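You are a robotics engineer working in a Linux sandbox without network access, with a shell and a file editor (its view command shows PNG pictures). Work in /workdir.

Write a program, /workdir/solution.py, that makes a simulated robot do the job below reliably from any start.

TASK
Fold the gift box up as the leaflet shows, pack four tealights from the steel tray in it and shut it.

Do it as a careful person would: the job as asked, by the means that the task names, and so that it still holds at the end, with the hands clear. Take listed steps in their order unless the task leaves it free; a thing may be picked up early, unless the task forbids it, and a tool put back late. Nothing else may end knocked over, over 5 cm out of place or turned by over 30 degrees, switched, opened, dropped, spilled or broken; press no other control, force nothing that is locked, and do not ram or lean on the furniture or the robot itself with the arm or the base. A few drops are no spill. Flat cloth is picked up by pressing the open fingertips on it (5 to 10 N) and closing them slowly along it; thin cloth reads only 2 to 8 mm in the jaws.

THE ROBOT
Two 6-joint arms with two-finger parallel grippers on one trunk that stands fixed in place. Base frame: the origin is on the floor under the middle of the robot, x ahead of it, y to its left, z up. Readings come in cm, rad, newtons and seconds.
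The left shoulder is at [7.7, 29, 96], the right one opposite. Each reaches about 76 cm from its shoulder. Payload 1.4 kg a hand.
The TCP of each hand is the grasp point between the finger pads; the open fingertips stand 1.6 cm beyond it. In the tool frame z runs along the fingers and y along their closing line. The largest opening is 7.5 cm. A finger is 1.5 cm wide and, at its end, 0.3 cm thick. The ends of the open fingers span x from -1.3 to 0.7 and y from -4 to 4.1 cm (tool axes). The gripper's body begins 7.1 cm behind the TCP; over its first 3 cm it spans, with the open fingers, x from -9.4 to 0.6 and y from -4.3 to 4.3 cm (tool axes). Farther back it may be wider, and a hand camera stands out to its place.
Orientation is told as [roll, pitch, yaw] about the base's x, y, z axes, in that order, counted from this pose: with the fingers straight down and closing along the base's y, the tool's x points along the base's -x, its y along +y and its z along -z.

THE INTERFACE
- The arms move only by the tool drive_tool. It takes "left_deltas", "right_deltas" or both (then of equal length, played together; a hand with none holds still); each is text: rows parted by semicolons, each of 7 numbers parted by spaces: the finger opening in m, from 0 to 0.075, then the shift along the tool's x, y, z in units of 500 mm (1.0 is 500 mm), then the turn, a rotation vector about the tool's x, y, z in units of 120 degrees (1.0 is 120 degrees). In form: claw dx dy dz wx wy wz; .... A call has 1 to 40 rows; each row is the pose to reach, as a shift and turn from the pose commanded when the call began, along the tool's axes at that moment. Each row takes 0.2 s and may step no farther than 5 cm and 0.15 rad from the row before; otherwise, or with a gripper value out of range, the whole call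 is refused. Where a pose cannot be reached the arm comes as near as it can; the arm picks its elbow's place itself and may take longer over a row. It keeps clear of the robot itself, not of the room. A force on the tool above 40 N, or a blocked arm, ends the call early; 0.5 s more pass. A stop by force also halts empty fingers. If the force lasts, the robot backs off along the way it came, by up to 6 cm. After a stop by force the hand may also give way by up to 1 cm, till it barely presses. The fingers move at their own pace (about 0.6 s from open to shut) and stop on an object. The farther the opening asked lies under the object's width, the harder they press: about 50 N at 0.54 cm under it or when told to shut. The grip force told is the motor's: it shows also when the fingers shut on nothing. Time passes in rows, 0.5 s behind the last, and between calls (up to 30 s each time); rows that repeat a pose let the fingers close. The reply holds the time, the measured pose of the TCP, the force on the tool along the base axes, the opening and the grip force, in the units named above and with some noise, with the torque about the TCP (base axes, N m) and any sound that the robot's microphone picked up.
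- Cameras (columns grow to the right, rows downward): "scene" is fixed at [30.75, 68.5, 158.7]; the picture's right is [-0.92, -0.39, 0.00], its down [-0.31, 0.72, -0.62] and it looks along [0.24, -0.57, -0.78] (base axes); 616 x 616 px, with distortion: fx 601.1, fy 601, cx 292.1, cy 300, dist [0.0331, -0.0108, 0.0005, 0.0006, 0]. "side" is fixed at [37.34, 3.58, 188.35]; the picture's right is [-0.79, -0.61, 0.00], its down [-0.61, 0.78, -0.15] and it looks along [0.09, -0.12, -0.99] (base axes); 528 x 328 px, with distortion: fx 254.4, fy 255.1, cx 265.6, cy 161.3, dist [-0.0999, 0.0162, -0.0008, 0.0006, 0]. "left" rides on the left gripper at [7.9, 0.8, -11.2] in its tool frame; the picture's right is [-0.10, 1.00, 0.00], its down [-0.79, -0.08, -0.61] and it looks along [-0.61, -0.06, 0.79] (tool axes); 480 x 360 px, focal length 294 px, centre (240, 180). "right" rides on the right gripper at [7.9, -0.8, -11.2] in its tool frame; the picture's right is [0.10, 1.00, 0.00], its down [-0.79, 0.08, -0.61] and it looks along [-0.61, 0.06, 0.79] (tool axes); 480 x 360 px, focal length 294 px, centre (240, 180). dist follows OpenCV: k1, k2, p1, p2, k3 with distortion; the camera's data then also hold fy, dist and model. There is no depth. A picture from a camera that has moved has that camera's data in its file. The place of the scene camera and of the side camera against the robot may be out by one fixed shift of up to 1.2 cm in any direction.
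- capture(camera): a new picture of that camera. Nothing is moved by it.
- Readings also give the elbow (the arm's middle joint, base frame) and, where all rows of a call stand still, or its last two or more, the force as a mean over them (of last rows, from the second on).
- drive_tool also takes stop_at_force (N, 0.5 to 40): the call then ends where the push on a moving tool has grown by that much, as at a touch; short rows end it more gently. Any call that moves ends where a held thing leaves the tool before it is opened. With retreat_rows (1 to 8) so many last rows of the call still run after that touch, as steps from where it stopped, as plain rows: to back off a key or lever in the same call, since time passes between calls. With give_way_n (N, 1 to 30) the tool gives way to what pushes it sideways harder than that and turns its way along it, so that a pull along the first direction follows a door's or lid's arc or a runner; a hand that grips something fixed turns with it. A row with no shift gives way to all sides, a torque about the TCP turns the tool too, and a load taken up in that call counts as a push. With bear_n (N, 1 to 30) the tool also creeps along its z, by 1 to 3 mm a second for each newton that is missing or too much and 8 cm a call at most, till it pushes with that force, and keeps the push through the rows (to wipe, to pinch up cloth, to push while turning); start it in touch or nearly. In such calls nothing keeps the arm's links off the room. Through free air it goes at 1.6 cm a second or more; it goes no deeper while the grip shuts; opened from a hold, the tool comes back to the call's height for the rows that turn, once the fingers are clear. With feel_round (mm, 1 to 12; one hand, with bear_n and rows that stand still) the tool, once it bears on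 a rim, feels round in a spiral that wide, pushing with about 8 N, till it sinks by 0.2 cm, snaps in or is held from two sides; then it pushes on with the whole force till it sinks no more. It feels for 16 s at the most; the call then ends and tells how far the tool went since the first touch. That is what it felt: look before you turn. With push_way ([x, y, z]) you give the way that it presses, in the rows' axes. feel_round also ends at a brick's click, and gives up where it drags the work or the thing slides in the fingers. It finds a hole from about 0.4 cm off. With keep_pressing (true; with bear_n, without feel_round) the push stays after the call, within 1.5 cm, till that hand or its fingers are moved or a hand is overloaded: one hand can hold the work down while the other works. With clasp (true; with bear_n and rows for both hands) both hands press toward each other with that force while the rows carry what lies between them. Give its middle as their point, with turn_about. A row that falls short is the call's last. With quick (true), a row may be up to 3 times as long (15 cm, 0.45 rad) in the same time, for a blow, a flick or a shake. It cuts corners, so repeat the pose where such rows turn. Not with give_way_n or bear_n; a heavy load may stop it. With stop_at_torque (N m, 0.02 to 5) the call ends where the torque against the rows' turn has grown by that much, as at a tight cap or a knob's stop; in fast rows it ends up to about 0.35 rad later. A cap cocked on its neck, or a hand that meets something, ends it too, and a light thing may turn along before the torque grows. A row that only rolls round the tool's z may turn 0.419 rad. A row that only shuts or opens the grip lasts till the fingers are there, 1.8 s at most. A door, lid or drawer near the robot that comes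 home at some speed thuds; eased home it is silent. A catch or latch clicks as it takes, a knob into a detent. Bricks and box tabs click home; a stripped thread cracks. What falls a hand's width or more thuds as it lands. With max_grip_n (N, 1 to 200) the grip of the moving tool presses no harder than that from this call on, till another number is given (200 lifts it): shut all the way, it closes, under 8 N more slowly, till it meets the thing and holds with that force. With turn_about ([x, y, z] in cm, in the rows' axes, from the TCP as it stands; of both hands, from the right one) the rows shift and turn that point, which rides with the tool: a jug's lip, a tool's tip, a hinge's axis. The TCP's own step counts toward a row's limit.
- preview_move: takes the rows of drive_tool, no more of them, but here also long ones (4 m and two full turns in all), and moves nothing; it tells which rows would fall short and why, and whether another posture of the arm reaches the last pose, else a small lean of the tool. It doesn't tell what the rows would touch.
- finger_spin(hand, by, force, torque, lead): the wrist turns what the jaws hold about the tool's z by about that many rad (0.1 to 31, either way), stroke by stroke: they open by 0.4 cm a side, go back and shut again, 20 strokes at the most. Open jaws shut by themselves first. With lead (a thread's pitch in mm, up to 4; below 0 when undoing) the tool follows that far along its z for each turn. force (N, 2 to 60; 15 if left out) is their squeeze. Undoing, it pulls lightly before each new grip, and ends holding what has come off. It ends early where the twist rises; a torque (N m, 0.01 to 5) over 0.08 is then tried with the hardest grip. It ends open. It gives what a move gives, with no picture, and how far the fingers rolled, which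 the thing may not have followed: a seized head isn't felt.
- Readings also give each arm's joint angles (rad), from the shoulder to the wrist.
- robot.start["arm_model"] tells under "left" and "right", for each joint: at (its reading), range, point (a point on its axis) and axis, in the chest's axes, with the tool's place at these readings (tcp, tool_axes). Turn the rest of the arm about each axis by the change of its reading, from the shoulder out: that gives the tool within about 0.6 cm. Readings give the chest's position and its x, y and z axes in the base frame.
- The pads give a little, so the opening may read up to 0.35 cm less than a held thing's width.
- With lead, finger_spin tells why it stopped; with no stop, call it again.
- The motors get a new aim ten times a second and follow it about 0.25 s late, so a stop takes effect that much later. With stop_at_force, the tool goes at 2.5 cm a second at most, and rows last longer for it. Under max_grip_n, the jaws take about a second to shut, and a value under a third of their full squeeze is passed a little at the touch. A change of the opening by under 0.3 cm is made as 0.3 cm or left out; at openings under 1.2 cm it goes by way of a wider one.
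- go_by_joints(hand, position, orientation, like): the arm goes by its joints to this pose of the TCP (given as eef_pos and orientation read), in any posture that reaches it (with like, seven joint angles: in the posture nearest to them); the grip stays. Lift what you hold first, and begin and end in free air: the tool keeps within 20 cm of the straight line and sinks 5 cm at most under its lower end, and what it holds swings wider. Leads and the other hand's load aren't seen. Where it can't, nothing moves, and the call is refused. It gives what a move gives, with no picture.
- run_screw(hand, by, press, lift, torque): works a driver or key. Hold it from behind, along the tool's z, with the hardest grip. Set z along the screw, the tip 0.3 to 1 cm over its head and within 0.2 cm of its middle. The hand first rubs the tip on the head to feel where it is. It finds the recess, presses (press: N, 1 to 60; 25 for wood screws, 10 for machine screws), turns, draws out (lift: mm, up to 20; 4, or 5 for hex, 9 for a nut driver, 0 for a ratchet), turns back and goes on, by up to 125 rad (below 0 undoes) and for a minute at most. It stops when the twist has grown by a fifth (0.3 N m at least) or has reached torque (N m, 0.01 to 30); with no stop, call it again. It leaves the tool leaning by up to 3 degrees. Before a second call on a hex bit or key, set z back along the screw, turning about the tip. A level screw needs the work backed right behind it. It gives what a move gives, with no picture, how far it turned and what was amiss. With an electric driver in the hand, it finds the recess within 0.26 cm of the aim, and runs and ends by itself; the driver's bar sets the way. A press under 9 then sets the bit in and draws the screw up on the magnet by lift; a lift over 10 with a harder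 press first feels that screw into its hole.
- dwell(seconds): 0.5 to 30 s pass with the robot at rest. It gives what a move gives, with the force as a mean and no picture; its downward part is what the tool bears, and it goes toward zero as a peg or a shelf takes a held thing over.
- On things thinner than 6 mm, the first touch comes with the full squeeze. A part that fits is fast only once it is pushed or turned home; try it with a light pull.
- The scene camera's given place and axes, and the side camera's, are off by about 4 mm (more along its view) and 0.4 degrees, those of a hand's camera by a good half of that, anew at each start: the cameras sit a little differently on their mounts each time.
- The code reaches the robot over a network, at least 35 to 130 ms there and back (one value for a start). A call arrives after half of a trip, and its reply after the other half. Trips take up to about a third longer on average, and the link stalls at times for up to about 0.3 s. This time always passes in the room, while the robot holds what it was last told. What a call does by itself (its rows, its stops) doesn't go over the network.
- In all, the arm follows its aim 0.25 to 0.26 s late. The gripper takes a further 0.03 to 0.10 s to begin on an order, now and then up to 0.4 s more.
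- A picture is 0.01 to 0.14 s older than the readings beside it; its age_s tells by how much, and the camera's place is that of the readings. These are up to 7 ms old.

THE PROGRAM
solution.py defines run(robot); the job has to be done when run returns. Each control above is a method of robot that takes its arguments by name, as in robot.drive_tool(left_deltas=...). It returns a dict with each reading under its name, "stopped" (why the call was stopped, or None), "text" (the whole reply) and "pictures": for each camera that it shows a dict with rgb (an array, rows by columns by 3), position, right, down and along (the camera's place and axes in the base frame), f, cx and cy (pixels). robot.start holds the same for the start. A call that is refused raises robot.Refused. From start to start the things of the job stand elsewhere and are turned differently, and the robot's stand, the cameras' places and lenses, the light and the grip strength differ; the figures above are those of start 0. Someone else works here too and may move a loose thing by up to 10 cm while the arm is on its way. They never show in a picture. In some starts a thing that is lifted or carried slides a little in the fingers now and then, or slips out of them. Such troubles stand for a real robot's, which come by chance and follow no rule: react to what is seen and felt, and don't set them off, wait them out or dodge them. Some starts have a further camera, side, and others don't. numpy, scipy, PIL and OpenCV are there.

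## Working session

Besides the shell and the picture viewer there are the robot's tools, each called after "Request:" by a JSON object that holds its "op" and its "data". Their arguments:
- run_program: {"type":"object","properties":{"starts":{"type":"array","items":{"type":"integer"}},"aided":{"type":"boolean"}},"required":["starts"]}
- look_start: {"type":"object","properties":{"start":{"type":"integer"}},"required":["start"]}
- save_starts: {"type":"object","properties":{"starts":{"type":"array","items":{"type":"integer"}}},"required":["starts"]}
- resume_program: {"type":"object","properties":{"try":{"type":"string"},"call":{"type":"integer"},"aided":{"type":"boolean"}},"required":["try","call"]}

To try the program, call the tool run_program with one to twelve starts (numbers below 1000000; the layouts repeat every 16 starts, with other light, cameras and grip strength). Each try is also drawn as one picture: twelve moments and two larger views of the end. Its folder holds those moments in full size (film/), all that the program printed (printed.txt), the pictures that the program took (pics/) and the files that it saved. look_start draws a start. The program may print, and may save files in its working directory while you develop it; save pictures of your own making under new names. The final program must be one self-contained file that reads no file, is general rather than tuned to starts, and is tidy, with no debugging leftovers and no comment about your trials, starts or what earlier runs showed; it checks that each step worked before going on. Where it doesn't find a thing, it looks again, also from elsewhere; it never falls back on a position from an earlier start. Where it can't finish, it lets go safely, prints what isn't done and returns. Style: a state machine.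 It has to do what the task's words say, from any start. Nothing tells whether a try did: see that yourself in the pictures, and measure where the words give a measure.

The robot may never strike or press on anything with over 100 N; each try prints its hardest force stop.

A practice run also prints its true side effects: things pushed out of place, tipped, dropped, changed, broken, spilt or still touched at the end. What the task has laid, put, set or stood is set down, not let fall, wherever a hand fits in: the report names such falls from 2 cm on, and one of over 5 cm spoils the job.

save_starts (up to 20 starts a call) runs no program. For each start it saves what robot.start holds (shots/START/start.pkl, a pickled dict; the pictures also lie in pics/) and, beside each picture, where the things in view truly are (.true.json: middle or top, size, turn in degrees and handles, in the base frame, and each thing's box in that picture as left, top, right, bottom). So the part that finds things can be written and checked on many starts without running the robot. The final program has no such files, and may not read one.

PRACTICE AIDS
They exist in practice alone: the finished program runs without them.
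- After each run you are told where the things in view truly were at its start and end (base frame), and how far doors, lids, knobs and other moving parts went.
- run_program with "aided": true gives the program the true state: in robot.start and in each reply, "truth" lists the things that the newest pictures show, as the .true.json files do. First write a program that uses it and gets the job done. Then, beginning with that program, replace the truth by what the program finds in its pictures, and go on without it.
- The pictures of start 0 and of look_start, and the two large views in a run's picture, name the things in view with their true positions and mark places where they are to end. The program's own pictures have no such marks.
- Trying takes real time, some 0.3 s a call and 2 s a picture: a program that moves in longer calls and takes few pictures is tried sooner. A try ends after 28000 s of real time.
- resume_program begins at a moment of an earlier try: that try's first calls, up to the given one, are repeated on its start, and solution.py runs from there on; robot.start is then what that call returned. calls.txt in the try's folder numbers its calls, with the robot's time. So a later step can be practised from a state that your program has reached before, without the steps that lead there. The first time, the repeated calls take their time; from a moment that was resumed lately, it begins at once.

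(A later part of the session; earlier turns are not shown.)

```bash
cd /workdir && cat src/d_belief.py
```

```text
# ---------------------------------------------------------------- belief

WORKSPACE = (45, 10, 74)  # the middle of the search, at the usual height of a table
# Spheres that cover the hand: x, y, z from the fingertips, and a radius.
HAND_SPHERES = np.array([
    (-0.5, 0, -1, 1.3), (-1.5, 0, -3.5, 2.5), (-2, 0, -7, 3.5), (-6.5, 0, -7, 3.5),
    (-2, 3, -9, 3), (-2, -3, -9, 3), (-7, 3, -9, 3), (-7, -3, -9, 3),
    (-4.4, 0, -13, 3.5), (-4.4, 0, -17, 3.8), (2, 0, -12.8, 1.2), (5, 0, -12.8, 1.2),
    (7.9, 0, -12.8, 2.2)])


def behind(centres, radii, origin, points):
    """Which points are hidden from `origin` by one of the spheres."""
    sight, hidden = points - origin, np.zeros(points.shape[:-1], bool)
    for centre, radius in zip(centres - origin, radii):
        share = np.clip((sight @ centre) / (sight ** 2).sum(-1), 0, 1)
        hidden |= ((sight * share[..., None] - centre) ** 2).sum(-1) < radius ** 2
    return hidden


class Belief:
    """An iterated Kalman filter over the box's place, its creases, the table's height,
    and the errors of the joint readings and of the cameras' mounts."""

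    PLACE, TABLE, ANGLES = slice(0, 3), 3, slice(4, 18)
    JITTERS = slice(18, 24), slice(60, 66)  # of the hand, in each of two pictures
    OFFSETS = {"left": slice(24, 30), "right": slice(30, 36)}
    SHIFTS = {"left": slice(66, 69), "right": slice(69, 72)}
    MOUNTS = {"left": slice(36, 42), "right": slice(42, 48),
              "scene": slice(48, 54), "side": slice(54, 60)}
    JITTER_SPREAD = [0.25] * 3 + [0.013] * 3

    def __init__(self, chains):
        self.chains = chains
        self.guesses = [{}]  # sets of angles that the last deed may have left, the likeliest first
        self.x = np.zeros(72)
        self.x[:4] = WORKSPACE[0], WORKSPACE[1], 0, WORKSPACE[2]
        spread = np.full(72, 0.002)
        spread[self.PLACE], spread[self.TABLE] = [2, 2, 0.05], 2.0
        for hand in HANDS:
            spread[self.OFFSETS[hand]], spread[self.SHIFTS[hand]] = np.radians([0.6, 0.8, 1.4, 4, 2, 3]), 10
            spread[self.MOUNTS[hand]] = [0.2, 0.2, 0.3] + [0.005] * 3
        for name in ("scene", "side"):
            spread[self.MOUNTS[name]] = [0.8, 0.8, 1.0] + [0.007] * 3
        self.cov = np.diag(spread ** 2)
        # Whatever the joints' offsets, the fingertips' place is nearly right straight ahead of the shoulder.
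        for hand, chain in chains.items():
            jacobian = np.zeros((3, len(self.x)))
            jacobian[:, self.OFFSETS[hand]] = chain.jacobian(np.radians([0, 25, 105, 50, 90, 0]))[:3]
            jacobian[:, self.SHIFTS[hand]] = np.eye(3)
            self.measure(jacobian, np.zeros(3), 0.4)

    # -- what is believed

    @property
    def table(self):
        return self.x[self.TABLE]

    @property
    def box(self):
        return pose(rotation([0, 0, self.x[2]]), [self.x[0], self.x[1], self.table])

    @property
    def angles(self):
        return dict(zip(HINGES, np.degrees(self.x[self.ANGLES])))

    def poses(self):
        return panel_poses(self.box, self.angles)

    def doubt(self, hinge):
        i = self.ANGLES.start + HINGES.index(hinge)
        return np.degrees(np.sqrt(self.cov[i, i]))

    def offsets(self, hand):
        return self.x[self.OFFSETS[hand]]

    def arm_shift(self, hand):
        return self.x[self.SHIFTS[hand]]

    def true_tip(self, hand, joints):
        return shift(*self.arm_shift(hand)) @ self.chains[hand].tip(joints + self.offsets(hand))

    def arm_spheres(self, hand, joints):
        """Centres and radii of spheres that cover an arm, from the fingertips to the shoulder."""
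        tip, points, _ = self.chains[hand].forward(joints + self.offsets(hand))
        links = [a + (b - a) * share for a, b in zip(points[1:4], points[2:5])
                 for share in np.linspace(0, 1, 6)]
        return (np.vstack([apply(tip, HAND_SPHERES[:, :3]), links]) + self.arm_shift(hand),
                np.r_[HAND_SPHERES[:, 3], np.full(len(links), 4.5)])

    def camera(self, view):
        """The camera's pose, and how each unknown would move it."""
        twists = np.zeros((len(self.x), 6))
        mount, jitter = self.x[self.MOUNTS[view.name]], self.x[self.JITTERS[view.slot]]
        camera = view.told @ pose(rotation(mount[3:]), mount[:3])
        if view.name in HANDS:
            chain, q = self.chains[view.name], view.joints[view.name]
            _, points, axes = chain.forward(q + self.offsets(view.name))
            tip = self.true_tip(view.name, q)
            camera = tip @ pose(rotation(jitter[3:]), jitter[:3]) @ inverse(chain.tip(q)) @ camera
            twists[self.OFFSETS[view.name]] = np.c_[np.cross(points + self.arm_shift(view.name), axes), axes]
            twists[self.SHIFTS[view.name]] = np.eye(3, 6)
            twists[self.JITTERS[view.slot]] = twists_at(tip[:3, :3], tip[:3, 3])
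        twists[self.MOUNTS[view.name]] = twists_at(camera[:3, :3], camera[:3, 3])
        return camera, twists

    # -- what is expected after a deed

    def reset(self, index, value, spread):
        self.x[index] = value
        self.cov[index, :] = self.cov[:, index] = 0
        index = np.arange(len(self.x))[index]
        self.cov[index, index] = np.square(spread)

    def expect_angle(self, hinge, degrees, spread):
        self.reset(self.ANGLES.start + HINGES.index(hinge), np.radians(degrees), np.radians(spread))

    def expect_fold(self, hinge, *likely):
        self.guesses = [{hinge: degrees} for degrees in (*likely, 0, 25, 50, 75, 100)]
        self.expect_shift(0.6, 2)

    def loosen(self, degrees, *hinges):
        for hinge in hinges:
            i = self.ANGLES.start + HINGES.index(hinge)
            self.cov[i, i] += np.radians(degrees) ** 2

    def expect_shift(self, spread, degrees):
        self.cov[:3, :3] += np.diag([spread, spread, np.radians(degrees)]) ** 2

    def expect_box(self, box, spread, degrees):
        self.x[self.PLACE] = box[0, 3], box[1, 3], np.arctan2(box[1, 0], box[0, 0])
        self.expect_shift(spread, degrees)

    # -- what is measured

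    def measure(self, jacobian, residual, noise):
        jacobian = np.atleast_2d(jacobian)
        total = jacobian @ self.cov @ jacobian.T + noise ** 2 * np.eye(len(jacobian))
        gain = np.linalg.solve(total, jacobian @ self.cov).T
        self.x += gain @ np.atleast_1d(residual)
        self.cov -= gain @ jacobian @ self.cov
        self.cov = (self.cov + self.cov.T) / 2

    def see_fingertips(self, view):
        """The hand's own fingertips show how its camera sits."""
        half = view.gaps[view.name] / 2
        for y in ([0.0] if half < 0.05 else [-half - 0.17, half + 0.17] if half > 2 else []):
            tip = self.chains[view.name].tip(view.joints[view.name])
            corner = apply(tip, [0.62, y, -0.1])
            mount = self.x[self.MOUNTS[view.name]]

            def pixel(m):
                return view.project(view.told @ pose(rotation(m[3:]), m[:3]), corner)

            found = view.find_fingertip(pixel(mount))
            if found is not None:
                jacobian = np.zeros((2, len(self.x)))
                jacobian[:, self.MOUNTS[view.name]] = np.transpose(
                    [(pixel(mount + 1e-3 * e) - pixel(mount)) / 1e-3 for e in np.eye(6)])
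                self.measure(jacobian, found - pixel(mount), 1.5)

    def hidden(self, view, camera, points):
        """Which points lie behind an arm that does not carry the camera."""
        hidden = np.zeros(points.shape[:-1], bool)
        for hand in set(HANDS) - {view.name}:
            hidden |= behind(*self.arm_spheres(hand, view.joints[hand]), camera[:3, 3], points)
        return hidden

    def mark_arms(self, view):
        """Mark what is dark and grey, wherever a hand may be in the picture."""
        camera = self.camera(view)[0]
        points = camera[:3, 3] + 200 * view.rays(camera, view.grid)
        near = np.zeros(points.shape[:-1], bool)
        for hand in HANDS:
            centres, radii = self.arm_spheres(hand, view.joints[hand])
            across = self.true_tip(hand, view.joints[hand])[:3, 1] * view.gaps[hand] / 2
            count, margin = (8, 0.3) if hand == view.name else (None, 2.5)
            for spheres, offset in ((slice(count), 0), (slice(3), across), (slice(3), -across)):
                near |= behind(centres[spheres] + offset, radii[spheres] + margin, camera[:3, 3], points)
        near = cv2.resize(near.astype(np.float32), view.arms.shape[::-1])
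        view.arms = cv2.dilate(np.float32((near > 0) & view.is_grey(view.tones)), np.ones((5, 5)))

    def edge_rows(self, view):
        """The edges that should show, with how each unknown would move them in the picture."""
        camera, camera_twists = self.camera(view)
        poses = self.poses()
        edges = view.card_edges(camera, poses)
        clear = ~self.hidden(view, camera, edges[0])
        points, pixels, normals, index, kinds, scales = (a[clear] for a in edges)
        slope = np.stack([((view.project(camera, points + 0.01 * e) - pixels) * normals).sum(1)
                          for e in np.eye(3)], 1) / 0.01
        lever = np.c_[slope, np.cross(points, slope)]
        jacobian = -lever @ camera_twists.T
        jacobian[:, :4] = lever @ twists_at(np.eye(3), self.box[:3, 3])[[0, 1, 5, 2]].T
        axes = np.array([poses[h][:3, :3] @ PANELS[h].axis for h in HINGES])
        pivots = np.array([apply(poses[h], PANELS[h].pivot) for h in HINGES])
        jacobian[:, self.ANGLES] = lever @ np.c_[np.cross(pivots, axes), axes].T * MOVES_WITH[index]
        noise = np.hypot(1.0, 0.15 * scales) * np.choose(kinds, (1, 1.5, 1, 1.5))
        return (pixels, normals, kinds, scales), index, jacobian, noise

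    def edge_misses(self, view, widest):
        """How far off those edges are found, searching as widely as their doubt calls for."""
        edges, index, jacobian, noise = self.edge_rows(view)
        if len(index) < 6:
            return None
        spread = 3 * np.sqrt(((jacobian @ self.cov) * jacobian).sum(1))
        reach = int(np.clip(np.percentile(spread, 90), 4, widest))
        offsets, found = view.find_edges(*edges, reach)
        found &= np.abs(offsets) < spread + 3
        return offsets, found, np.minimum(spread + 3, reach), noise, jacobian, index, edges[2]

    def fit(self, views):
        """Fit the card's edges in some pictures. Returns, per panel, the edge points that agree
        with the fit and those that a right fit would find."""
        for jitter in self.JITTERS:
            self.reset(jitter, 0, self.JITTER_SPREAD)
        prior, information = self.x.copy(), np.linalg.inv(self.cov)
        for widest in (45, 32, 22, 15, 10, 7, 5, 4):
            parts = [part for part in (self.edge_misses(view, widest) for view in views) if part]
            if not parts:
                self.x = prior
                return np.zeros((2, len(NAMES)))
            offsets, found, width, noise, jacobian, index, kinds = map(np.concatenate, zip(*parts))
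            step = np.zeros(len(prior))
            for share in (1, 0.6, 0.4, 0.3):
                miss = offsets - jacobian @ step
                weight = (found / (1 + (miss / (share * width)) ** 2) ** 2
                          / np.maximum(noise, width / 3) ** 2)
                cov = np.linalg.inv(information + jacobian.T @ (jacobian * weight[:, None]))
                step = cov @ (jacobian.T @ (weight * offsets) - information @ (self.x - prior))
            self.x += step
        self.cov = (cov + cov.T) / 2
        agree = found & (np.abs(offsets - jacobian @ step) < 0.6 * noise + 0.6)
        return (np.bincount(index, agree, len(NAMES)),
                np.bincount(index, np.choose(kinds, (0.85, 0.35, 0.85, 0.5)), len(NAMES)))

    def cover(self, view):
        """How much card less how much else the picture shows where the box should be."""
        camera, pixels = self.camera(view)[0], view.grid.reshape(1, -1, 2)
        rays = view.rays(camera, pixels[0])
        index, depth = first_hits(self.poses(), camera[:3, 3], rays)
        met = (index >= 0) & (view.sample(pixels, view.arms)[0] < 0.5)
        clear = ~self.hidden(view, camera, camera[:3, 3] + rays[met] * depth[met, None])
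        return (2 * view.is_card(view.sample(pixels)[0, met][clear]) - 1).sum()

    def search(self, views, reach, turn):
        """Where the box's silhouette fits the pictures best, within that reach and turn."""
        box, poses, pairs = self.box, self.poses(), []
        grid = level_grid(box[:2, 3], 40 + reach, self.table)
        for view in views:
            camera = self.camera(view)[0]
            tones, shown = view.chart(camera, grid)
            shown[shown] = ~self.hidden(view, camera, grid[shown])
            chart = view.card_or_table(tones) * shown
            rays = [apply(poses[name], panel.corners) - camera[:3, 3] for name, panel in PANELS.items()]
            inside = stencil([camera[:2, 3] - box[:2, 3] + ray[:, :2] * (self.table - camera[2, 3])
                              / np.minimum(ray[:, 2:], -1) for ray in rays], 40)
            around = cv2.dilate(inside, np.ones((13, 13), np.uint8)) - inside
            pairs.append((chart, inside - 2 * around))
        offset, turned, _ = best_match(pairs, np.arange(-turn, turn + 1, 4))
        return pose(rz(turned) @ box[:3, :3], box[:3, 3] + [*offset, 0])

    def see(self, *views):
        """Take in pictures, fitting them from one guess after the other until one convinces.
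        Returns whether the box was recognised; if not, they change nothing."""
        for slot, view in enumerate(views):
            view.slot = slot
            self.mark_arms(view)
            if view.name in HANDS:
                self.see_fingertips(view)
        prior, fits = (self.x, self.cov), []
        for moved in (False, True):
            for rank, guess in enumerate(self.guesses):
                self.x, self.cov = prior[0].copy(), prior[1].copy()
                for hinge, degrees in guess.items():
                    self.expect_angle(hinge, degrees, 8)
                if moved:
                    self.expect_box(self.search(views, 14, 28), 1.0, 3)
                agree, due = self.fit(views)
                doubtful = MOVES_WITH[:, [HINGES.index(hinge) for hinge in guess]].any(1)
                share = agree.sum() / max(due.sum(), 25)
                sunk = sum(max(0, -10 - angle) for hinge, angle in self.angles.items() if "ear" not in hinge)
                score = (agree.sum() - 0.6 * due.sum() + 0.2 * sum(map(self.cover, views))
                         - 8 * moved - 2 * min(rank, 2) - 3 * sunk)
                fits.append((score, share, self.x, self.cov))
                if share > 1 and not sunk and agree[doubtful].sum() > 1.1 * due[doubtful].sum():
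                    break
            if max(fits, key=lambda fit: fit[0])[1] > 0.9:
                break
        _, share, self.x, self.cov = max(fits, key=lambda fit: fit[0])
        if share < 0.6:
            self.x, self.cov = prior
        elif all(self.doubt(hinge) < 6 for hinge in list(self.guesses[0])[:1]):
            self.guesses = [{}]
        return share >= 0.6
```

```bash
cd /workdir && cat tr.sh sm.py && python sm.py 086 3 11 && grep -n "kink_rim\|sweep_front" runs/086_start3/trace.txt | head -90
```

```text
#!/bin/bash
# tr.sh run_dir from to [grep -v pattern]
awk -v a=$2 -v b=$3 '{n=substr($1,2)+0; if(n>=a&&n<=b) print}' /workdir/runs/$1/trace.txt | grep -vE "${4:-settle|go_by}" | sed 's/^\[\([0-9]*\)\] [0-9]* /\1 /; s/ | *$//' | cut -c1-150
"""Short summary of runs: sm.py RUN [starts]"""
import sys,glob,re
for d in sorted(glob.glob('/workdir/runs/%s_start*'%sys.argv[1]),key=lambda d:int(d.split('start')[1])):
    if sys.argv[2:] and d.split('start')[1] not in sys.argv[2:]: continue
    line='## '+d.split('/')[-1]; said={}; state=None
    for l in open(d+'/log.txt'):
        l=l.strip()
        if l.startswith('=='):
            m=re.match(r'== (\w+) \(call (\d+)',l)
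            if m[1]!=state and m[1] not in('find_things','move_tray_aside','make_room','check'): line+=' |%s@%s'%(m[1].replace('raise_','').replace('fold_','').replace('_wall','').replace('_side',''),m[2])
            state=m[1]
        elif l.startswith('TROUBLE'): line+=' !!'+re.sub(r'stopped in row (\d+) \(\w+ hand\): (.{0,30}).* in ',r'r\1 \2 in ',l[8:]).replace('the ','')[:100]
        elif l.startswith('END'): line+='\n  '+(' '.join(w for w in l.split() if '=' not in w or l.split()[1]!='None' or abs(float(w.split('=')[1])-90)>7.5))
        elif l.startswith('[') and '|' in l and 'survey' not in l:
            a=[]; n=l.split(']')[0][1:]; deed=l.split()[1]
            for w in l.split('|')[1].split():
                m=re.match(r'(\S+)=(-?\d+)~\d+(?:\((-?\d+)(\??)\))?(\*?)',w); h,e=m[1],int(m[2]); t=None if m[3] is None or m[4] else int(m[3])
                old=said.get(h,(0,0))
                if h[:2] in('fe','be') and e<5 and (t is None or t<5) and abs(e-(t if t is not None else e))<15: continue
                if abs(e-old[0])<6 and (t is None or abs(t-old[1])<6): continue
                said[h]=(e,e if t is None else t); a.append('%s=%d'%(h,e)+('?' if t is None else '(%d)'%t if abs(t-e)>4 else ''))
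            if a or 'LOST' in l: line+=' %s:%s%s'%(n,','.join(a),'LOST' if 'LOST' in l else '')
            elif deed in('kink_rim','fold_up') and ' x1 ' not in l: line+=' .'
        elif '!!' in l and 'held thing' not in l: line+=' %s!%s'%(l.split(']')[0][1:],'F' if 'force' in l else 'B' if 'blocked' in l else 'S' if 'short' in l else 'click' if 'click' in l else 'thud' if 'thud' in l else '?')
        elif l.startswith(('Traceback','ENOUGH')) or 'Error' in l: line+=' '+l[:80]
    print(line)
## 086_start3 |first@27 43:s-=16 55:s-=79 |far@55 |near@55 82:s+=17 94:s+=68 103:s+=83 |front_ears@103 127:fe+=83 147:s-=69(64),fe-=83 169:s-=81 |front@169 184:rim=8(1) . . . 252:fr=52,rim=24(29),in=23(14) |roll_front@252 279:rim=50(31),in=52(70) 301:fr=41 322:fr=52,rim=37(4),in=38(72) ENOUGH in roll_front_wall
  END roll_front_wall call 322 t 459 real 730 bk=-0 fr=52 in=72 be-=-1 fe-=83 w-=0 s-=81 lid=0 fl=0 be+=-4 fe+=83 w+=0 s+=85 rim=4 | 39.8 3.9 -176
## 086_start11 |first@27 52:s+=18 64:s+=71 |far@64 85!F 99:s-=8 108:s-=21 120:s-=77 129:s-=86 |near@129 155:s+=83 |front_ears@155 179:s+=77,fe+=84 197:s-=72,fe-=84 219:s-=85 |front@219 234:rim=6(0) . . 272:rim=10 301:fr=53,rim=25(30),in=24(16) |roll_front@301 327:rim=52(34),in=53(68) 349:fr=42 370:rim=44(11),in=42(70) ENOUGH in roll_front_wall
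  END roll_front_wall call 370 t 544 real 830 bk=-0 fr=48 in=70 be-=-5 fe-=84 w-=0 s-=86 lid=0 fl=0 be+=1 fe+=85 w+=0 s+=83 rim=11 | 39.2 0.3 178
138:[174] 262 kink_rim/approach l 1.5,-14.3,11.0 err -0.0,0.1,-0.0 g7.5 N0 F3 | 
139:[176] 264 kink_rim/nick l 2.2,-15.7,1.2 err 0.7,-0.1,-0.1 g7.5 N0 F1 | 
142:[179] 270 kink_rim/nick l 1.8,-15.7,-0.1 err 0.3,-0.3,-0.0 g6.1 N2 F12 |  | 38.8 7.5 -177
143:[180] 274 kink_rim/nick l 1.9,-15.2,1.3 err 0.4,0.1,-0.2 g5.3 N0 F20 | fe-=108 s-=82 | 38.8 7.4 -177
145:[183] 279 kink_rim/look l 1.7,-19.3,8.5 err 0.2,0.1,0.0 g0.0 N41 F5 | 
148:[187] 283 kink_rim/approach l 1.7,-14.4,11.0 err 0.2,-0.0,0.0 g7.5 N0 F5 | 
149:[189] 285 kink_rim/nick l 1.9,-15.8,1.6 err 0.4,-0.1,0.0 g7.5 N0 F2 | 
152:[192] 291 kink_rim/nick l 1.6,-15.8,-0.1 err 0.1,-0.4,-0.1 g6.0 N3 F13 |  | 38.8 7.6 -177
153:[193] 295 kink_rim/nick l 1.5,-15.5,1.4 err 0.0,-0.1,-0.1 g5.3 N0 F18 | in=-1 fe-=104 s-=84 rim=2 | 38.8 7.4 -177
155:[196] 300 kink_rim/look l 1.4,-19.4,8.6 err -0.1,0.1,0.1 g0.0 N39 F4 | 
158:[200] 304 kink_rim/approach l 1.7,-14.4,11.1 err 0.2,-0.0,0.1 g7.5 N0 F4 | 
159:[202] 306 kink_rim/nick l 2.1,-15.8,1.8 err 0.6,0.0,0.0 g7.5 N0 F3 | 
162:[205] 312 kink_rim/nick l 1.8,-15.8,-0.1 err 0.3,-0.4,-0.0 g6.0 N7 F13 |  | 38.8 7.6 -177
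163:[206] 316 kink_rim/nick l 1.8,-15.5,1.4 err 0.3,-0.1,-0.2 g5.3 N1 F20 | in=14 fe-=106 s-=83 rim=22
165:[209] 320 kink_rim/look l 1.6,-19.2,8.6 err 0.1,0.2,0.1 g0.0 N40 F5 | 
168:[213] 324 kink_rim/approach l 1.7,-14.4,11.0 err 0.2,0.1,0.0 g7.5 N0 F5 | 
169:[215] 326 kink_rim/nick l 1.8,-15.9,2.5 err 0.3,0.2,-0.0 g7.5 N0 F2 | 
172:[218] 333 kink_rim/nick l 1.6,-16.1,-0.1 err 0.1,-0.7,-0.0 g6.0 N3 F14 |  | 38.8 7.7 -177
173:[219] 336 kink_rim/nick l 1.6,-15.6,1.3 err 0.1,0.1,-0.2 g5.2 N0 F19 | in=14 fe-=103 s-=83 rim=29
175:[222] 341 kink_rim/look l 2.1,-19.3,8.6 err 0.6,0.1,0.1 g0.0 N38 F5 | 
183:[232] 354 sweep_front/approach l -0.1,-14.5,11.0 err -0.1,0.1,-0.0 g7.5 N0 F2 | 
184:[234] 357 raise_front_wall/sweep_front l 0.2,-17.9,4.4 err 0.2,0.1,0.1 g7.5 N0 F2 | 
185:[235] 358 sweep_front/settle l -0.1,-18.0,4.2 err -0.1,0.0,-0.1 g7.5 N0 F2 | 
186:[236] 359 raise_front_wall/sweep_front l -0.2,-18.2,3.2 err -0.2,-0.2,-0.2 g7.5 N0 F7 | 
187:[237] 360 raise_front_wall/sweep_front l -0.4,-16.7,3.3 err -0.4,-0.7,-0.0 g7.5 N0 F11 | 
188:[238] 361 raise_front_wall/sweep_front l -0.4,-15.4,3.3 err -0.4,-0.5,-0.0 g7.5 N0 F9 | 
189:[239] 362 raise_front_wall/sweep_front l -0.0,-14.8,6.0 err -0.0,0.1,-0.1 g7.5 N0 F5 | fr=9 in=4 rim=16
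190:[240] 363 raise_front_wall/sweep_front l 0.0,-13.7,8.3 err 0.0,0.1,-0.1 g7.5 N0 F6 | fr=22 in=6 rim=20
191:[241] 364 raise_front_wall/sweep_front l -0.0,-11.8,10.3 err -0.0,-0.1,-0.1 g7.5 N0 F6 | fr=39 rim=21
192:[242] 365 raise_front_wall/sweep_front l 0.1,-9.1,11.7 err 0.1,-0.1,0.1 g7.5 N0 F6 | fr=59 in=7
193:[243] 366 raise_front_wall/sweep_front l -0.0,-6.7,11.7 err -0.0,-0.2,-0.0 g7.5 N0 F5 | fr=75 fe-=86 fe+=87 s+=83
194:[244] 367 raise_front_wall/sweep_front l 0.0,-5.2,11.1 err 0.0,-0.2,-0.0 g7.5 N0 F4 | fr=88 in=6 fe-=89 fe+=89 rim=20
195:[245] 368 raise_front_wall/sweep_front l -0.1,-4.0,10.6 err -0.1,-0.1,0.5 g7.5 N0 F7 | fr=91 in=11 fe-=96 s-=80 fe+=99 rim=29
196:[246] 369 raise_front_wall/sweep_front l -0.1,-2.5,8.9 err -0.1,0.2,0.7 g7.5 N0 F7 | in=18 fe-=102 s-=81 fe+=106 rim=50
197:[247] 370 raise_front_wall/sweep_front l -0.1,-1.8,7.7 err -0.1,0.3,1.3 g7.5 N0 F13 | in=29 fe-=104 s-=82 rim=52
198:[248] 374 sweep_front/wait dwell | in=31 s-=83 fe+=105 rim=55
199:[249] 377 raise_front_wall/sweep_front l 0.0,-16.4,13.0 err 0.0,0.3,0.0 g7.5 N0 F4 | fr=52 in=14 s-=81 fe+=83 rim=29
200:[251] 379 sweep_front/look l 0.2,-8.9,12.9 err 0.2,-0.2,-0.1 g0.0 N42 F6 | fe-=83 | 38.8 7.7 -177
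```

```bash
cd /workdir && ./tr.sh 086_start3 252 301; echo; grep -n "tuck_front" runs/086_start13/trace.txt | cut -d: -f2- | cut -c1-150; cat ex5.py | head -60
```

```text
254 tuck_front/approach l 0.1,-13.6,13.9 err 0.1,0.1,-0.1 g5.0 N0 F5
256 roll_front_wall/tuck_front l -0.1,-13.9,6.9 err -0.1,-0.1,0.3 g4.4 N0 F4
258 roll_front_wall/tuck_front l 0.3,-8.7,6.1 err 0.3,-0.1,-0.4 g4.4 N0 F5 | fr=81 fe-=87 fe+=88 s+=82 rim=33
259 roll_front_wall/tuck_front l 0.2,-7.7,5.7 err 0.2,0.1,0.1 g4.7 N1 F3 | fr=87 in=19 fe-=91 fe+=89 rim=39
260 roll_front_wall/tuck_front l 0.2,-7.2,5.0 err 0.2,0.1,0.4 g4.7 N1 F2 | fr=91 in=25 fe-=98 fe+=97 rim=47
261 roll_front_wall/tuck_front l 0.2,-7.0,4.5 err 0.2,0.2,0.7 g4.1 N0 F8 | in=39 s-=83 rim=51
262 roll_front_wall/tuck_front l 0.2,-6.8,3.6 err 0.2,0.3,0.8 g3.7 N0 F9 | in=65 fe-=95 s-=84 fe+=95 s+=84 rim=48
263 roll_front_wall/tuck_front l -0.0,-6.9,2.6 err -0.0,0.4,0.6 g3.4 N4 F11 | in=86 fe-=93 s-=85 fe+=93 s+=85
264 roll_front_wall/tuck_front l -0.1,-7.0,1.5 err -0.1,0.4,0.5 g3.4 N4 F13 | in=96
265 roll_front_wall/tuck_front l -0.4,-7.0,0.2 err -0.4,0.3,-0.3 g3.3 N1 F2 | fr=88 in=99 fe-=89 s-=86 fe+=89 s+=86
266 roll_front_wall/tuck_front l -0.3,-7.1,0.0 err -0.3,0.2,-0.4 g3.3 N1 F9
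267 roll_front_wall/tuck_front l -0.3,-7.1,0.0 err -0.3,0.2,-0.3 g3.3 N1 F9
268 roll_front_wall/tuck_front l -0.2,-7.3,0.3 err -0.2,0.3,-0.0 g2.6 N14 F5 | in=109 rim=47 | 38.8 7.7 -176
269 roll_front_wall/tuck_front l -0.3,-7.5,0.4 err -0.3,0.3,0.0 g1.7 N6 F2 | fr=90 in=118 s-=87 s+=87 rim=51 | 38.8 7.4 -176
270 roll_front_wall/tuck_front l -0.3,-7.6,0.3 err -0.3,0.2,-0.0 g1.7 N4 F3
271 roll_front_wall/tuck_front l -0.3,-7.7,0.3 err -0.3,0.5,-0.0 g1.3 N2 F0 | in=120 rim=56 | 38.8 7.2 -176
272 roll_front_wall/tuck_front l -0.4,-7.7,0.4 err -0.4,0.4,0.0 g1.3 N2 F4
273 roll_front_wall/tuck_front l -0.3,-7.9,0.4 err -0.3,0.8,0.0 g0.8 N54 F6 | in=122 rim=58
274 roll_front_wall/tuck_front l -0.1,-7.7,0.3 err -0.1,0.5,-0.0 g0.8 N54 F5 |  | 38.8 7.3 -176
275 roll_front_wall/tuck_front l -0.1,-7.7,0.3 err -0.1,0.5,-0.0 g0.8 N54 F3
276 roll_front_wall/tuck_front l -0.5,-8.1,11.2 err -0.5,0.1,0.2 g3.0 N0 F2 | fr=52 in=71 fe-=84 fe+=84 s+=85 rim=31 | 39.0 8.9 -178
278 tuck_front/look l 0.3,-15.7,12.1 err 0.3,-0.1,0.1 g0.0 N37 F5
281 tuck_front/approach l 0.2,-13.8,13.9 err 0.2,-0.1,-0.1 g5.0 N0 F2
283 roll_front_wall/tuck_front l 0.3,-11.0,5.7 err 0.3,-0.3,-0.2 g4.5 N0 F3
286 roll_front_wall/tuck_front l -0.2,-6.8,4.8 err -0.2,0.3,1.1 g4.2 N0 F10 | fr=45 in=80 fe-=85 rim=35 | 39.3 5.6 -177
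287 roll_front_wall/tuck_front l -0.3,-7.0,4.3 err -0.3,0.2,1.4 g3.7 N1 F13 | fr=42 in=86 fe-=90 s-=90 fe+=88 s+=91 rim=40 | 39.3 5.5 -177
288 roll_front_wall/tuck_front l -0.3,-7.0,4.3 err -0.3,0.3,2.4 g3.3 N0 F21 |  | 39.4 5.4 -177
289 roll_front_wall/tuck_front l -0.2,-7.0,4.2 err -0.2,0.3,3.2 g3.3 N0 F28 | fe-=91 fe+=89
290 roll_front_wall/tuck_front l -0.1,-7.0,3.9 err -0.1,0.3,3.5 g3.3 N0 F31 | fe-=92 fe+=90
291 roll_front_wall/tuck_front l -0.1,-7.0,3.9 err -0.1,0.3,3.6 g3.3 N0 F31 | fe-=93 fe+=91
292 roll_front_wall/tuck_front l -0.3,-6.5,4.4 err -0.3,1.0,4.1 g2.4 N0 F23
293 roll_front_wall/tuck_front l -0.4,-6.4,4.5 err -0.4,1.5,4.2 g1.9 N0 F21
294 roll_front_wall/tuck_front l -0.5,-6.3,4.6 err -0.5,1.9,4.2 g1.3 N1 F20 | fr=41 fe-=91 fe+=90
295 roll_front_wall/tuck_front l -0.5,-6.1,4.5 err -0.5,2.6,4.2 g0.0 N41 F20 | bk=-2 fr=39 in=87 fe-=87 fe+=87 | 39.4 5.4 -177 tilt 4
296 roll_front_wall/tuck_front l -0.3,-5.9,4.4 err -0.3,2.4,4.1 g0.0 N42 F22
297 roll_front_wall/tuck_front l -0.3,-5.9,4.4 err -0.3,2.4,4.1 g0.0 N42 F27 |  | 39.4 5.4 -177 tilt 3
298 roll_front_wall/tuck_front l -0.6,-7.8,11.1 err -0.6,0.5,0.1 g3.0 N0 F2 | bk=-0 fr=41 in=70 fe-=83 s-=81 fe+=83 s+=85 rim=32 | 39.4 5.0 -176
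300 tuck_front/look l -0.0,-15.9,11.9 err -0.0,-0.2,-0.1 g0.0 N37 F4

[238] 351 tuck_front/approach r 0.0,-13.6,14.1 err 0.0,0.0,0.1 g5.0 N0 F6 | 
[240] 353 roll_front_wall/tuck_front r -0.1,-14.4,6.6 err -0.1,0.0,0.2 g4.5 N0 F4 | 
[241] 355 roll_front_wall/tuck_front r -0.3,-8.7,6.0 err -0.3,-0.1,-0.5 g4.5 N0 F5 | fr=84 fe-=88 fe+=88 s+=78 rim=39
[242] 356 roll_front_wall/tuck_front r -0.2,-7.8,5.7 err -0.2,-0.0,0.1 g4.8 N0 F2 | fr=90 in=4 fe-=95 fe+=97 rim=43
[243] 357 roll_front_wall/tuck_front r -0.2,-7.4,5.1 err -0.2,-0.1,0.5 g4.8 N0 F4 | fr=92 in=11 fe-=99 s-=82 fe+=101 s+=81 rim=54
[244] 358 roll_front_wall/tuck_front r -0.1,-7.2,4.8 err -0.1,-0.1,1.1 g4.2 N0 F12 | in=26 s+=83 rim=55
[245] 359 roll_front_wall/tuck_front r -0.2,-7.0,4.3 err -0.2,0.2,1.4 g3.6 N0 F15 | in=40 fe-=97 s-=84 s+=85 rim=58
[246] 361 roll_front_wall/tuck_front r -0.2,-7.2,1.7 err -0.2,0.1,-0.2 g3.1 N3 F6 | fr=88 in=57 fe-=90 s-=89 fe+=90 s+=89 rim=89
[247] 362 roll_front_wall/tuck_front r 0.1,-7.0,0.8 err 0.1,0.3,-0.2 g3.3 N3 F5 | in=61
[248] 362 roll_front_wall/tuck_front r 0.2,-7.0,0.3 err 0.2,0.3,-0.2 g3.3 N2 F6 | rim=88
[249] 363 roll_front_wall/tuck_front r 0.2,-7.1,0.1 err 0.2,0.3,-0.3 g3.3 N2 F5 | 
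[250] 365 roll_front_wall/tuck_front r 0.2,-7.4,0.2 err 0.2,0.1,-0.2 g2.4 N7 F1 | in=73
[251] 366 roll_front_wall/tuck_front r 0.1,-7.5,0.2 err 0.1,0.1,-0.1 g2.4 N6 F4 | 
[252] 367 roll_front_wall/tuck_front r 0.2,-7.8,0.2 err 0.3,0.1,-0.1 g1.7 N16 F2 | fr=90 in=96 rim=74
[253] 368 roll_front_wall/tuck_front r 0.3,-7.7,0.3 err 0.3,0.2,-0.0 g1.7 N15 F3 | 
[254] 369 roll_front_wall/tuck_front r 0.3,-8.0,0.2 err 0.3,0.1,-0.1 g1.2 N0 F1 | in=109 rim=70 | 38.4 -4.4 -1
[255] 370 roll_front_wall/tuck_front r 0.4,-8.0,0.3 err 0.4,0.2,-0.1 g1.2 N0 F4 | 
[256] 371 roll_front_wall/tuck_front r 0.4,-8.1,0.3 err 0.4,0.6,-0.0 g0.8 N54 F5 | rim=72
[257] 372 roll_front_wall/tuck_front r 0.2,-7.9,0.3 err 0.2,0.4,-0.0 g0.8 N54 F5 | 
[258] 372 roll_front_wall/tuck_front r 0.2,-7.9,0.4 err 0.2,0.4,0.0 g0.8 N55 F6 | 
[259] 374 roll_front_wall/tuck_front r 0.4,-8.0,11.0 err 0.4,0.3,0.0 g3.0 N0 F1 | rim=70
[261] 375 tuck_front/look r -0.1,-15.8,12.0 err -0.1,-0.2,0.0 g0.0 N42 F6 | 
from dev import *
import dev
def tuck(job,hand,finish):
    self=job; cut=Section(self.arms[hand],"front"); arm=cut.arm
    self.approach(hand,cut.stop((-5,14)).tip,5); self.look(hand); start=self.front_angles()
    def astride(front, roll, off=0.2, push=2.0):
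        lean = np.interp(roll, (55, 80, 97, 113, 130), (50, 40, 30, 20, 12))
        point, outward = on_inner_wall(front, roll, 3.6, off), heading(front - 90)
        gap = ((point - [0, CARD / 2]) @ outward - CARD / 2) / (outward @ [cos(lean), sin(lean)])
        gap = np.clip(gap, 4.5 if roll < 95 else 3.3, 7.5)
        return cut.stop(point, lean, INNER, gap, push * heading(min(front + roll + 100, 265)), 1 if push else 2)
    def at_foot(z, gap, force, lean=0, x=-0.1): return cut.stop((x, z), lean, OUTER, gap, force, 1)
    self.move(hand, astride(*start, 3, 0), astride(*start, 1, 0)); self.settle(hand)
    self.trace(hand, *[[astride(*pair)] for pair in self.ROLL_WAY if pair[1] > min(start[1] + 5, 110)],
               *[[at_foot(z, 3.3, (0, -2), 5, -0.3)] for z in (1.8, 0.9, 0.3, 0.2)], limit=6.5)
    for gap in (2.4, 1.8, 1.2, 0): self.move(hand, *[at_foot(0.35, gap, (1, -1))] * 2)
    finish(job,cut)
    self.move(hand, cut.stop((0.4, 1), gap=3, speed=1.5), cut.stop((0.4, 11), gap=3),max_grip_n=200)
def drag(job,cut):
    H=cut.arm.hand; arm=cut.arm
    for grip,lean in ((8,0),(14,0),(14,8),(14,-8)):
        print('grip',grip,lean,job.robot.n)
        job.move(H,*[cut.stop((0.33,cut.where(MIDDLE)[1]),gap=1.3)]*3,max_grip_n=200)
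        job.move(H,cut.stop((0.33,3.3),lean,gap=1.3,speed=1)); job.settle(H)
        job.grip(H,0,grip)
        job.move(H,cut.stop((0.33,2.5),lean,force=(0,-12),speed=0.5))
        job.move(H,cut.stop((0.33,1.2),lean,force=(0,-22),speed=0.5),*[cut.stop((0.33,1.0),lean,force=(0,-22))]*3)
```

```bash
cd /workdir && grep -H "click" runs/086_start*/log.txt | cut -c1-170; ls runs/086_start3/cp runs/086_start11/cp | tr '\n' ' '; sed -n 60,120p ex5.py; cat ex4.py | head -40; cat ed.py
```

```text
runs/086_start11/cp: 000_find_things.pkl 007_move_tray_aside.pkl 024_move_tray_aside.pkl 027_raise_first_side.pkl 064_raise_far_side.pkl 129_raise_near_side.pkl 155_fold_front_ears.pkl 219_raise_front_wall.pkl 234_raise_front_wall.pkl 247_raise_front_wall.pkl 259_raise_front_wall.pkl 272_raise_front_wall.pkl 301_raise_front_wall.pkl 301_roll_front_wall.pkl 327_roll_front_wall.pkl 349_roll_front_wall.pkl 370_roll_front_wall.pkl  runs/086_start3/cp: 000_find_things.pkl 007_move_tray_aside.pkl 024_move_tray_aside.pkl 027_raise_first_side.pkl 055_raise_far_side.pkl 055_raise_near_side.pkl 103_fold_front_ears.pkl 169_raise_front_wall.pkl 184_raise_front_wall.pkl 197_raise_front_wall.pkl 210_raise_front_wall.pkl 223_raise_front_wall.pkl 252_raise_front_wall.pkl 252_roll_front_wall.pkl 279_roll_front_wall.pkl 301_roll_front_wall.pkl 322_roll_front_wall.pkl from ex3 import *
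def nick2(job,cut,length,bias=0.35,P1=15,reaim=3,P2=19,e1=0.35,e2=0.7,top=16,L=3.5,gap0=None,tilt0=-2):
    arm=cut.arm; H=arm.hand; outside=-length-0.6; spy=job.robot; log=[]
    def W(): 
        w=cut.where(INNER); log.append('th%.0f l%.1f in%.2f g%.2f N%.0f'%(sum(spy.now()[h] for h in ([cut.hinge] if cut.hinge!='rim' else ['rim','inner'])),cut.lean,w[0],arm.opening,arm.squeeze))
    def level(o): return cut.stop((outside-np.interp(o,(length,length+1.2),(bias,0)),-0.3),L,OUTER,7.5,(0,-P1),0.5,o,0)
    def tilted(t,less): return cut.stop(foot,-t,INNER,gap,(0,-P2),0.5,gap-less)
    job.move(H,cut.stop((outside,1),L,OUTER,7.5,speed=2)); job.settle(H,0.2)
    try:
        job.move(H,cut.stop((outside,-0.3),L,OUTER,7.5,speed=0.8),*[level(o) for o in np.linspace(7.5,length,12)],level(length),max_grip_n=35); W()
        if reaim:
            mid=cut.where(MIDDLE); job.move(H,*[cut.stop(mid,L,MIDDLE,length,(0,-P1),0.5)]*reaim); W()
        foot,gap=cut.where(INNER),arm.opening
        job.move(H,tilted(tilt0,e1),tilted(4,e1),tilted(12,e2),tilted(top,e2)); W()
    except Stopped as e: log.append('STOP '+str(e)[11:18]+('F' if 'force' in str(e) else 'B'))
    th=spy.now()[cut.hinge]; job.release(cut); return th,' | '.join(log)
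def bench(robot,variants,rounds=3):
    job=begin(robot); job.find_things(); job.parked.add('right')
    cut=min((Section(job.arms['left'],h,a) for h in SIDES for a in (-4,0,4)),key=lambda c:c.awkwardness+0.05*abs(c.along))
    job.approach('left',cut.stop((2,14)).tip,7.5); job.look('left'); job.look('left',cut.stop((-3.5,8.5)))
    for r in range(rounds):
        for name,v in variants.items():
            th,log=nick2(job,cut,WALL,**v); print('R',name,'OK' if th>6 else 'no',log,'rest %.0f'%job.robot.now()[cut.hinge])
            job.belief.expect_shift(0.6,2); job.belief.loosen(2,cut.hinge); job.look('left')
def sub(path,old,new,count=1):
    path='/workdir/'+(path if '.' in path else 'src/'+{'a':'a_geometry','b':'b_box','c':'c_pictures','d':'d_belief','e':'e_arms','f':'f_folding','g':'g_packing','h':'h_job'}[path]+'.py')
    s=open(path).read(); assert old in s,(path,old[:80]); open(path,'w').write(s.replace(old,new,count))
def swap(path,start,end,new):
    path='/workdir/'+(path if '.' in path else 'src/'+{'a':'a_geometry','b':'b_box','c':'c_pictures','d':'d_belief','e':'e_arms','f':'f_folding','g':'g_packing','h':'h_job'}[path]+'.py')
    s=open(path).read(); a=s.index(start); b=len(s) if end is None else s.index(end,a+1); open(path,'w').write(s[:a]+new+s[b:])
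```

```bash
cd /workdir && ./tr.sh 086_start11 301 327; ./tr.sh 086_start0 1 999 | grep -E "tuck_front|hold_front" | tail -22; cat mock.py | head -70
```

```text
303 tuck_front/approach l -0.0,-13.6,14.0 err -0.0,0.0,0.0 g5.0 N0 F6
305 roll_front_wall/tuck_front l 0.1,-13.7,6.8 err 0.1,-0.0,0.2 g4.4 N0 F3
307 roll_front_wall/tuck_front l 0.4,-8.6,6.0 err 0.4,-0.1,-0.5 g4.4 N0 F5 | fr=81 fe-=88 s-=83 fe+=88 s+=82 rim=34
308 roll_front_wall/tuck_front l 0.2,-7.9,5.6 err 0.2,-0.1,0.0 g4.8 N1 F5 | fr=86 in=19 fe-=89 fe+=89 rim=39
309 roll_front_wall/tuck_front l 0.2,-7.2,4.9 err 0.2,0.2,0.3 g4.8 N1 F1 | fr=91 in=25 fe-=96 fe+=97 rim=49
310 roll_front_wall/tuck_front l 0.3,-7.0,4.3 err 0.3,0.1,0.6 g4.2 N1 F7 | in=37 fe-=97 s+=84 rim=56
311 roll_front_wall/tuck_front l 0.1,-6.9,3.8 err 0.1,0.3,1.0 g3.9 N0 F9 | in=55 fe-=96 s-=84 rim=52
312 roll_front_wall/tuck_front l -0.0,-7.0,2.2 err -0.0,0.3,0.3 g3.3 N1 F9 | in=79 fe-=93 s-=86 fe+=93 s+=86 rim=59
313 roll_front_wall/tuck_front l -0.2,-7.0,0.5 err -0.2,0.3,-0.5 g3.3 N2 F5 | fr=88 in=88 fe-=89 fe+=89 rim=60
314 roll_front_wall/tuck_front l -0.4,-7.0,0.2 err -0.4,0.3,-0.3 g3.3 N2 F3
315 roll_front_wall/tuck_front l -0.5,-7.1,0.1 err -0.5,0.2,-0.3 g3.3 N2 F4
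316 roll_front_wall/tuck_front l -0.3,-7.4,0.2 err -0.3,0.2,-0.2 g2.4 N6 F5 | fr=89 in=101 rim=59
317 roll_front_wall/tuck_front l -0.5,-7.8,0.3 err -0.5,0.1,-0.1 g1.7 N3 F0 | in=109 s-=88 s+=88 rim=61
318 roll_front_wall/tuck_front l -0.5,-7.7,0.3 err -0.5,0.1,-0.1 g1.7 N3 F1
319 roll_front_wall/tuck_front l -0.5,-8.0,0.2 err -0.5,0.1,-0.1 g1.1 N2 F1 | fr=90 in=116 | 39.5 6.8 179
320 roll_front_wall/tuck_front l -0.5,-8.1,0.2 err -0.5,0.0,-0.1 g1.1 N2 F2
321 roll_front_wall/tuck_front l -0.5,-8.2,0.3 err -0.5,0.5,-0.1 g0.8 N44 F4 | in=119 | 39.4 6.8 179
322 roll_front_wall/tuck_front l -0.2,-8.0,0.2 err -0.2,0.2,-0.1 g0.8 N43 F7
323 roll_front_wall/tuck_front l -0.3,-8.0,0.3 err -0.3,0.2,-0.1 g0.8 N44 F4
324 roll_front_wall/tuck_front l -0.7,-8.3,11.0 err -0.7,-0.0,0.0 g3.0 N0 F3 | fr=52 in=68 fe-=84 s-=86 fe+=85 s+=83 rim=34 | 39.5 8.1 179
326 tuck_front/look l 0.0,-15.6,12.0 err 0.0,0.0,0.0 g0.0 N43 F5
268 roll_front_wall/tuck_front l 0.2,-8.6,5.9 err 0.2,-0.0,-0.6 g4.4 N0 F6 | fr=86 fe-=89 s-=82 fe+=89 s+=81 rim=39
269 roll_front_wall/tuck_front l 0.1,-7.8,5.5 err 0.1,-0.0,-0.1 g4.7 N0 F2 | fr=90 in=4 fe-=95 fe+=96 rim=48
270 roll_front_wall/tuck_front l 0.1,-7.6,5.3 err 0.1,-0.3,0.7 g4.7 N0 F5 | fr=92 in=12 fe-=100 fe+=99 rim=51
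271 roll_front_wall/tuck_front l 0.1,-7.3,4.6 err 0.1,-0.2,0.9 g4.1 N0 F10 | in=35 fe-=98 s-=83 fe+=98 s+=83 rim=53
272 roll_front_wall/tuck_front l 0.0,-6.9,3.6 err 0.0,0.3,0.7 g3.7 N1 F9 | fr=91 in=59 fe-=95 s-=85 fe+=95 s+=85
273 roll_front_wall/tuck_front l -0.1,-7.0,1.7 err -0.1,0.3,-0.2 g3.3 N2 F8 | in=63 fe-=93 s-=88 fe+=93 s+=88 rim=81
274 roll_front_wall/tuck_front l -0.2,-7.1,0.8 err -0.2,0.2,-0.2 g3.3 N2 F5 | fr=88 fe-=90 fe+=90 rim=87
275 roll_front_wall/tuck_front l -0.3,-7.1,0.2 err -0.3,0.2,-0.3 g3.3 N2 F6
276 roll_front_wall/tuck_front l -0.3,-7.1,0.2 err -0.3,0.2,-0.2 g3.3 N2 F6
277 roll_front_wall/tuck_front l -0.2,-7.5,0.3 err -0.2,0.1,-0.0 g2.5 N9 F5 | in=73
278 roll_front_wall/tuck_front l -0.2,-7.9,0.3 err -0.2,-0.1,-0.1 g1.6 N9 F1 | fr=89 in=97 rim=74 | 41.9 7.1 -177
279 roll_front_wall/tuck_front l -0.2,-7.8,0.3 err -0.2,0.0,-0.1 g1.6 N8 F3
280 roll_front_wall/tuck_front l -0.4,-8.1,0.3 err -0.4,0.0,-0.0 g1.3 N0 F1 | in=109 rim=70 | 41.9 7.0 -178
281 roll_front_wall/tuck_front l -0.3,-8.1,0.3 err -0.3,0.0,-0.1 g1.3 N0 F4
282 roll_front_wall/tuck_front l -0.4,-8.3,0.4 err -0.4,0.4,0.0 g0.8 N50 F6 | fr=90 rim=72 | 41.9 7.0 -177
283 roll_front_wall/tuck_front l -0.2,-8.1,0.3 err -0.2,0.2,-0.0 g0.8 N50 F5
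284 roll_front_wall/tuck_front l -0.2,-8.0,0.3 err -0.2,0.3,-0.0 g0.8 N50 F5 |  | 41.9 6.9 -177
285 roll_front_wall/tuck_front l -0.2,-7.9,10.9 err -0.2,0.4,-0.1 g3.0 N0 F2 | rim=70 | 41.8 6.9 -177
287 tuck_front/look l 0.5,-15.9,12.1 err 0.5,-0.3,0.1 g0.0 N39 F6
292 hold_front/approach l -0.0,-8.3,10.0 err -0.0,-0.0,0.0 g4.0 N0 F7
294 fold_back_ears/hold_front l 0.2,-8.5,1.6 err 0.2,-0.1,0.1 g4.0 N0 F1
297 fold_back_ears/hold_front l -0.1,-8.3,1.5 err -0.1,-0.0,-0.0 g0.9 N20 F2 | in=107 rim=73 | 41.9 6.9 -177
"""Kinematic mock: catches exceptions, shortfalls and clearances."""
import glob,pickle,json,time,sys,traceback
exec(compile(''.join(open(f).read() for f in sorted(glob.glob('/workdir/src/*.py'))),'/workdir/v/mock_all.py','exec'))
open('/workdir/v/mock_all.py','w').write(''.join(open(f).read() for f in sorted(glob.glob('/workdir/src/*.py'))))
np.set_printoptions(linewidth=200,suppress=True,precision=1)
from collections import defaultdict
def where():
    st=[f.name for f in traceback.extract_stack() if f.filename.endswith('mock_all.py') and f.name not in('run','call','play','move','move_both','trace','steps','<dictcomp>','<listcomp>')]
    return '/'.join(st[:3])
class Fake:
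    class Refused(Exception): pass
    def __init__(s,k):
        s.start=pickle.load(open(f'shots/{k}/start.pkl','rb')); st=s.start
        chest=pose(np.array(st['chest axes']).T,st['chest position'])
        s.ch={h:Chain(st['arm_model'][h],chest) for h in HANDS}
        s.q={h:np.array(st[h+'_joint angles'])[JOINTS] for h in HANDS}; s.gap={h:7.5 for h in HANDS}
        s.cmd={h:s.ch[h].tip(s.q[h]) for h in HANDS}; s.n=0; s.t=0; s.pics=0; s.worst=defaultdict(dict); s.time=Counter()
        s.tr={}
        for f in glob.glob(f'shots/{k}/pics/*.true.json'):
            for t in json.load(open(f))['things']: s.tr[t['name']]=t
    def note(s,kind,v,lim,sign=1):
        if sign*v>sign*lim:
            w=where(); s.worst[w][kind]=sign*max(sign*v,sign*s.worst[w].get(kind,v))
    def reply(s):
        s.n+=1; r={'stopped':None,'text':''}
        for h in HANDS:
            q=s.job.arms[h].aim if hasattr(s,'job') else s.q[h]
            r[h+'_joint angles']=np.insert(q,2,0).tolist(); r[h+'_finger_gap']=s.gap[h]; r[h+'_grip_force']=10
        return r
    def check(s):
        sp={h:s.job.belief.arm_spheres(h,s.q[h]) for h in HANDS}
        s.note('arms',clearance(sp['left'],sp['right']),1.5,-1)
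        if s.n>0: s.note('wrist_y',apply(s.ch['right'].tip(s.q['right']),WRIST)[1],-38.7,-1)
        for h in HANDS:
            c,r=sp[h]; c=c[:13]; r=r[:13]
            d=np.linalg.norm(np.maximum(0,np.maximum([-20,-36,87]-c,c-[14.5,36,93])),axis=1)-r
            s.note('chest',d.min(),1.5,-1)
    def drive_tool(s,**a):
        rows={h:[np.array(r.split(),float) for r in a[h+'_deltas'].split(';')] for h in HANDS if h+'_deltas' in a}
        org={h:s.cmd[h]@inverse(TIP) for h in rows}; n=len(next(iter(rows.values()))); assert n<=40
        for i in range(n):
            for h in rows:
                r=rows[h][i]; m=org[h]@pose(rotation(r[4:]*np.radians(120)),r[1:4]*50)@TIP
                d,an=apart(m@inverse(TIP),s.cmd[h]@inverse(TIP)); assert d<5 and an<.15,(d,an)
                s.cmd[h]=m; s.q[h]=s.ch[h].solve(m,s.q[h],*s.ch[h].limits.T); d,an=apart(m,s.ch[h].tip(s.q[h])); s.note('cmdshort',d+10*an,0.3)
                s.gap[h]=r[0]*100
                if 'slide_tray' in where() and s.gap[h]<0.2: s.gap[h]=0.2
                if 'tealight' in where() and s.gap[h]<1: s.gap[h]=4.7
            s.check()
        dt=0.2*n+0.65; s.t+=dt; s.time[where().split('/')[0]]+=dt
        return s.reply()
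    def go_by_joints(s,hand,position,orientation,like):
        q0=s.q[hand]; q1=np.array(like)[JOINTS]; be=s.job.belief
        for u in np.linspace(0,1,8):
            s.q[hand]=q0+u*(q1-q0); s.check()
            c,r=be.arm_spheres(hand,s.q[hand]); card=np.vstack([apply(m,PANELS[n].samples) for n,m in be.poses().items()])
            s.note('swingcard',clearance((c,r),(card,0)),1.0,-1)
        s.cmd[hand]=s.ch[hand].tip(q1); s.job.arms[hand].aim=q1
        dt=1+np.abs(q1-q0).max()/0.7; s.t+=dt; s.time[where().split('/')[0]]+=dt
        return s.reply()
    def dwell(s,seconds): s.t+=seconds; s.time[where().split('/')[0]]+=seconds; return s.reply()
    def capture(s,camera): s.n+=1; s.pics+=1; return {'pictures':{camera:s.start['pictures'][camera]}}
_steps=Arm.steps
def steps(self,stops):
    out=_steps(self,stops); q=self.aim
    for st in stops:
        q=self.solve(st.tip,q); d,an=apart(st.tip,self.chain.tip(q)); F.note('short_cm',d,0.3); F.note('short_deg',np.degrees(an),4)
    return out
Arm.steps=steps
def see(self,*views):
```

```bash
cd /workdir && grep -H "click" runs/*/log.txt | cut -c1-170 | tail -20; grep -l "click" runs/*/printed.txt runs/*/calls.txt 2>/dev/null | tail; grep -n "END" runs/086_start{7,9,13}/log.txt | cut -c1-260; grep -n "rim=" runs/086_start0/trace.txt | tail -5 | cut -c1-200
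```

```text
runs/085_start2/log.txt:   [304] fold_back_ears/hold_front !! ['heard: click, click']
runs/086_start7/log.txt:136:END raise_lid call 597 t 898 real 1516 bk=0 fr=90 in=101 be-=90 fe-=90 w-=96 s-=89 lid=12 fl=57 be+=83 fe+=90 w+=93 s+=89 rim=78 | 38.3 8.5 180
runs/086_start9/log.txt:79:END fold_back_ears call 326 t 443 real 690 bk=0 fr=90 in=104 be-=-1 fe-=90 w-=0 s-=89 lid=-0 fl=0 be+=-5 fe+=90 w+=0 s+=89 rim=76 | 41.5 7.0 -178
runs/086_start13/log.txt:129:END None call 560 t 820 real 1380 bk=88 fr=90 in=103 be-=89 fe-=90 w-=95 s-=90 lid=94 fl=86 be+=89 fe+=90 w+=97 s+=90 rim=76 | 38.1 15.2 2
425:[540] 820 raise_lid/stop_front l -0.1,-9.7,3.7 err -0.1,-0.4,0.7 g0.0 N38 F4 | fr=31 fe+=77 rim=50 | 40.9 4.8 177
426:[541] 821 approach/swing go_by r 6.7,24.1,11.8 err -3.1,-18.5,-12.2 g7.0 N0 F2 | rim=51
428:[544] 825 raise_lid/lift_by_wing r 7.8,24.2,2.0 err 0.3,0.2,0.0 g4.0 N0 F2 | rim=52
435:[551] 838 raise_lid/lift_by_wing r 7.4,21.5,8.6 err -0.0,0.0,0.0 g0.3 N13 F5 | bk=23 fr=41 lid=7 fe+=79 w+=94 rim=47 | 40.8 4.1 177
450:[569] 869 shut_lid/close_lid l -0.4,-12.1,8.7 err -0.4,0.6,0.2 g0.0 N38 F2 | fr=52 in=61 rim=46
```

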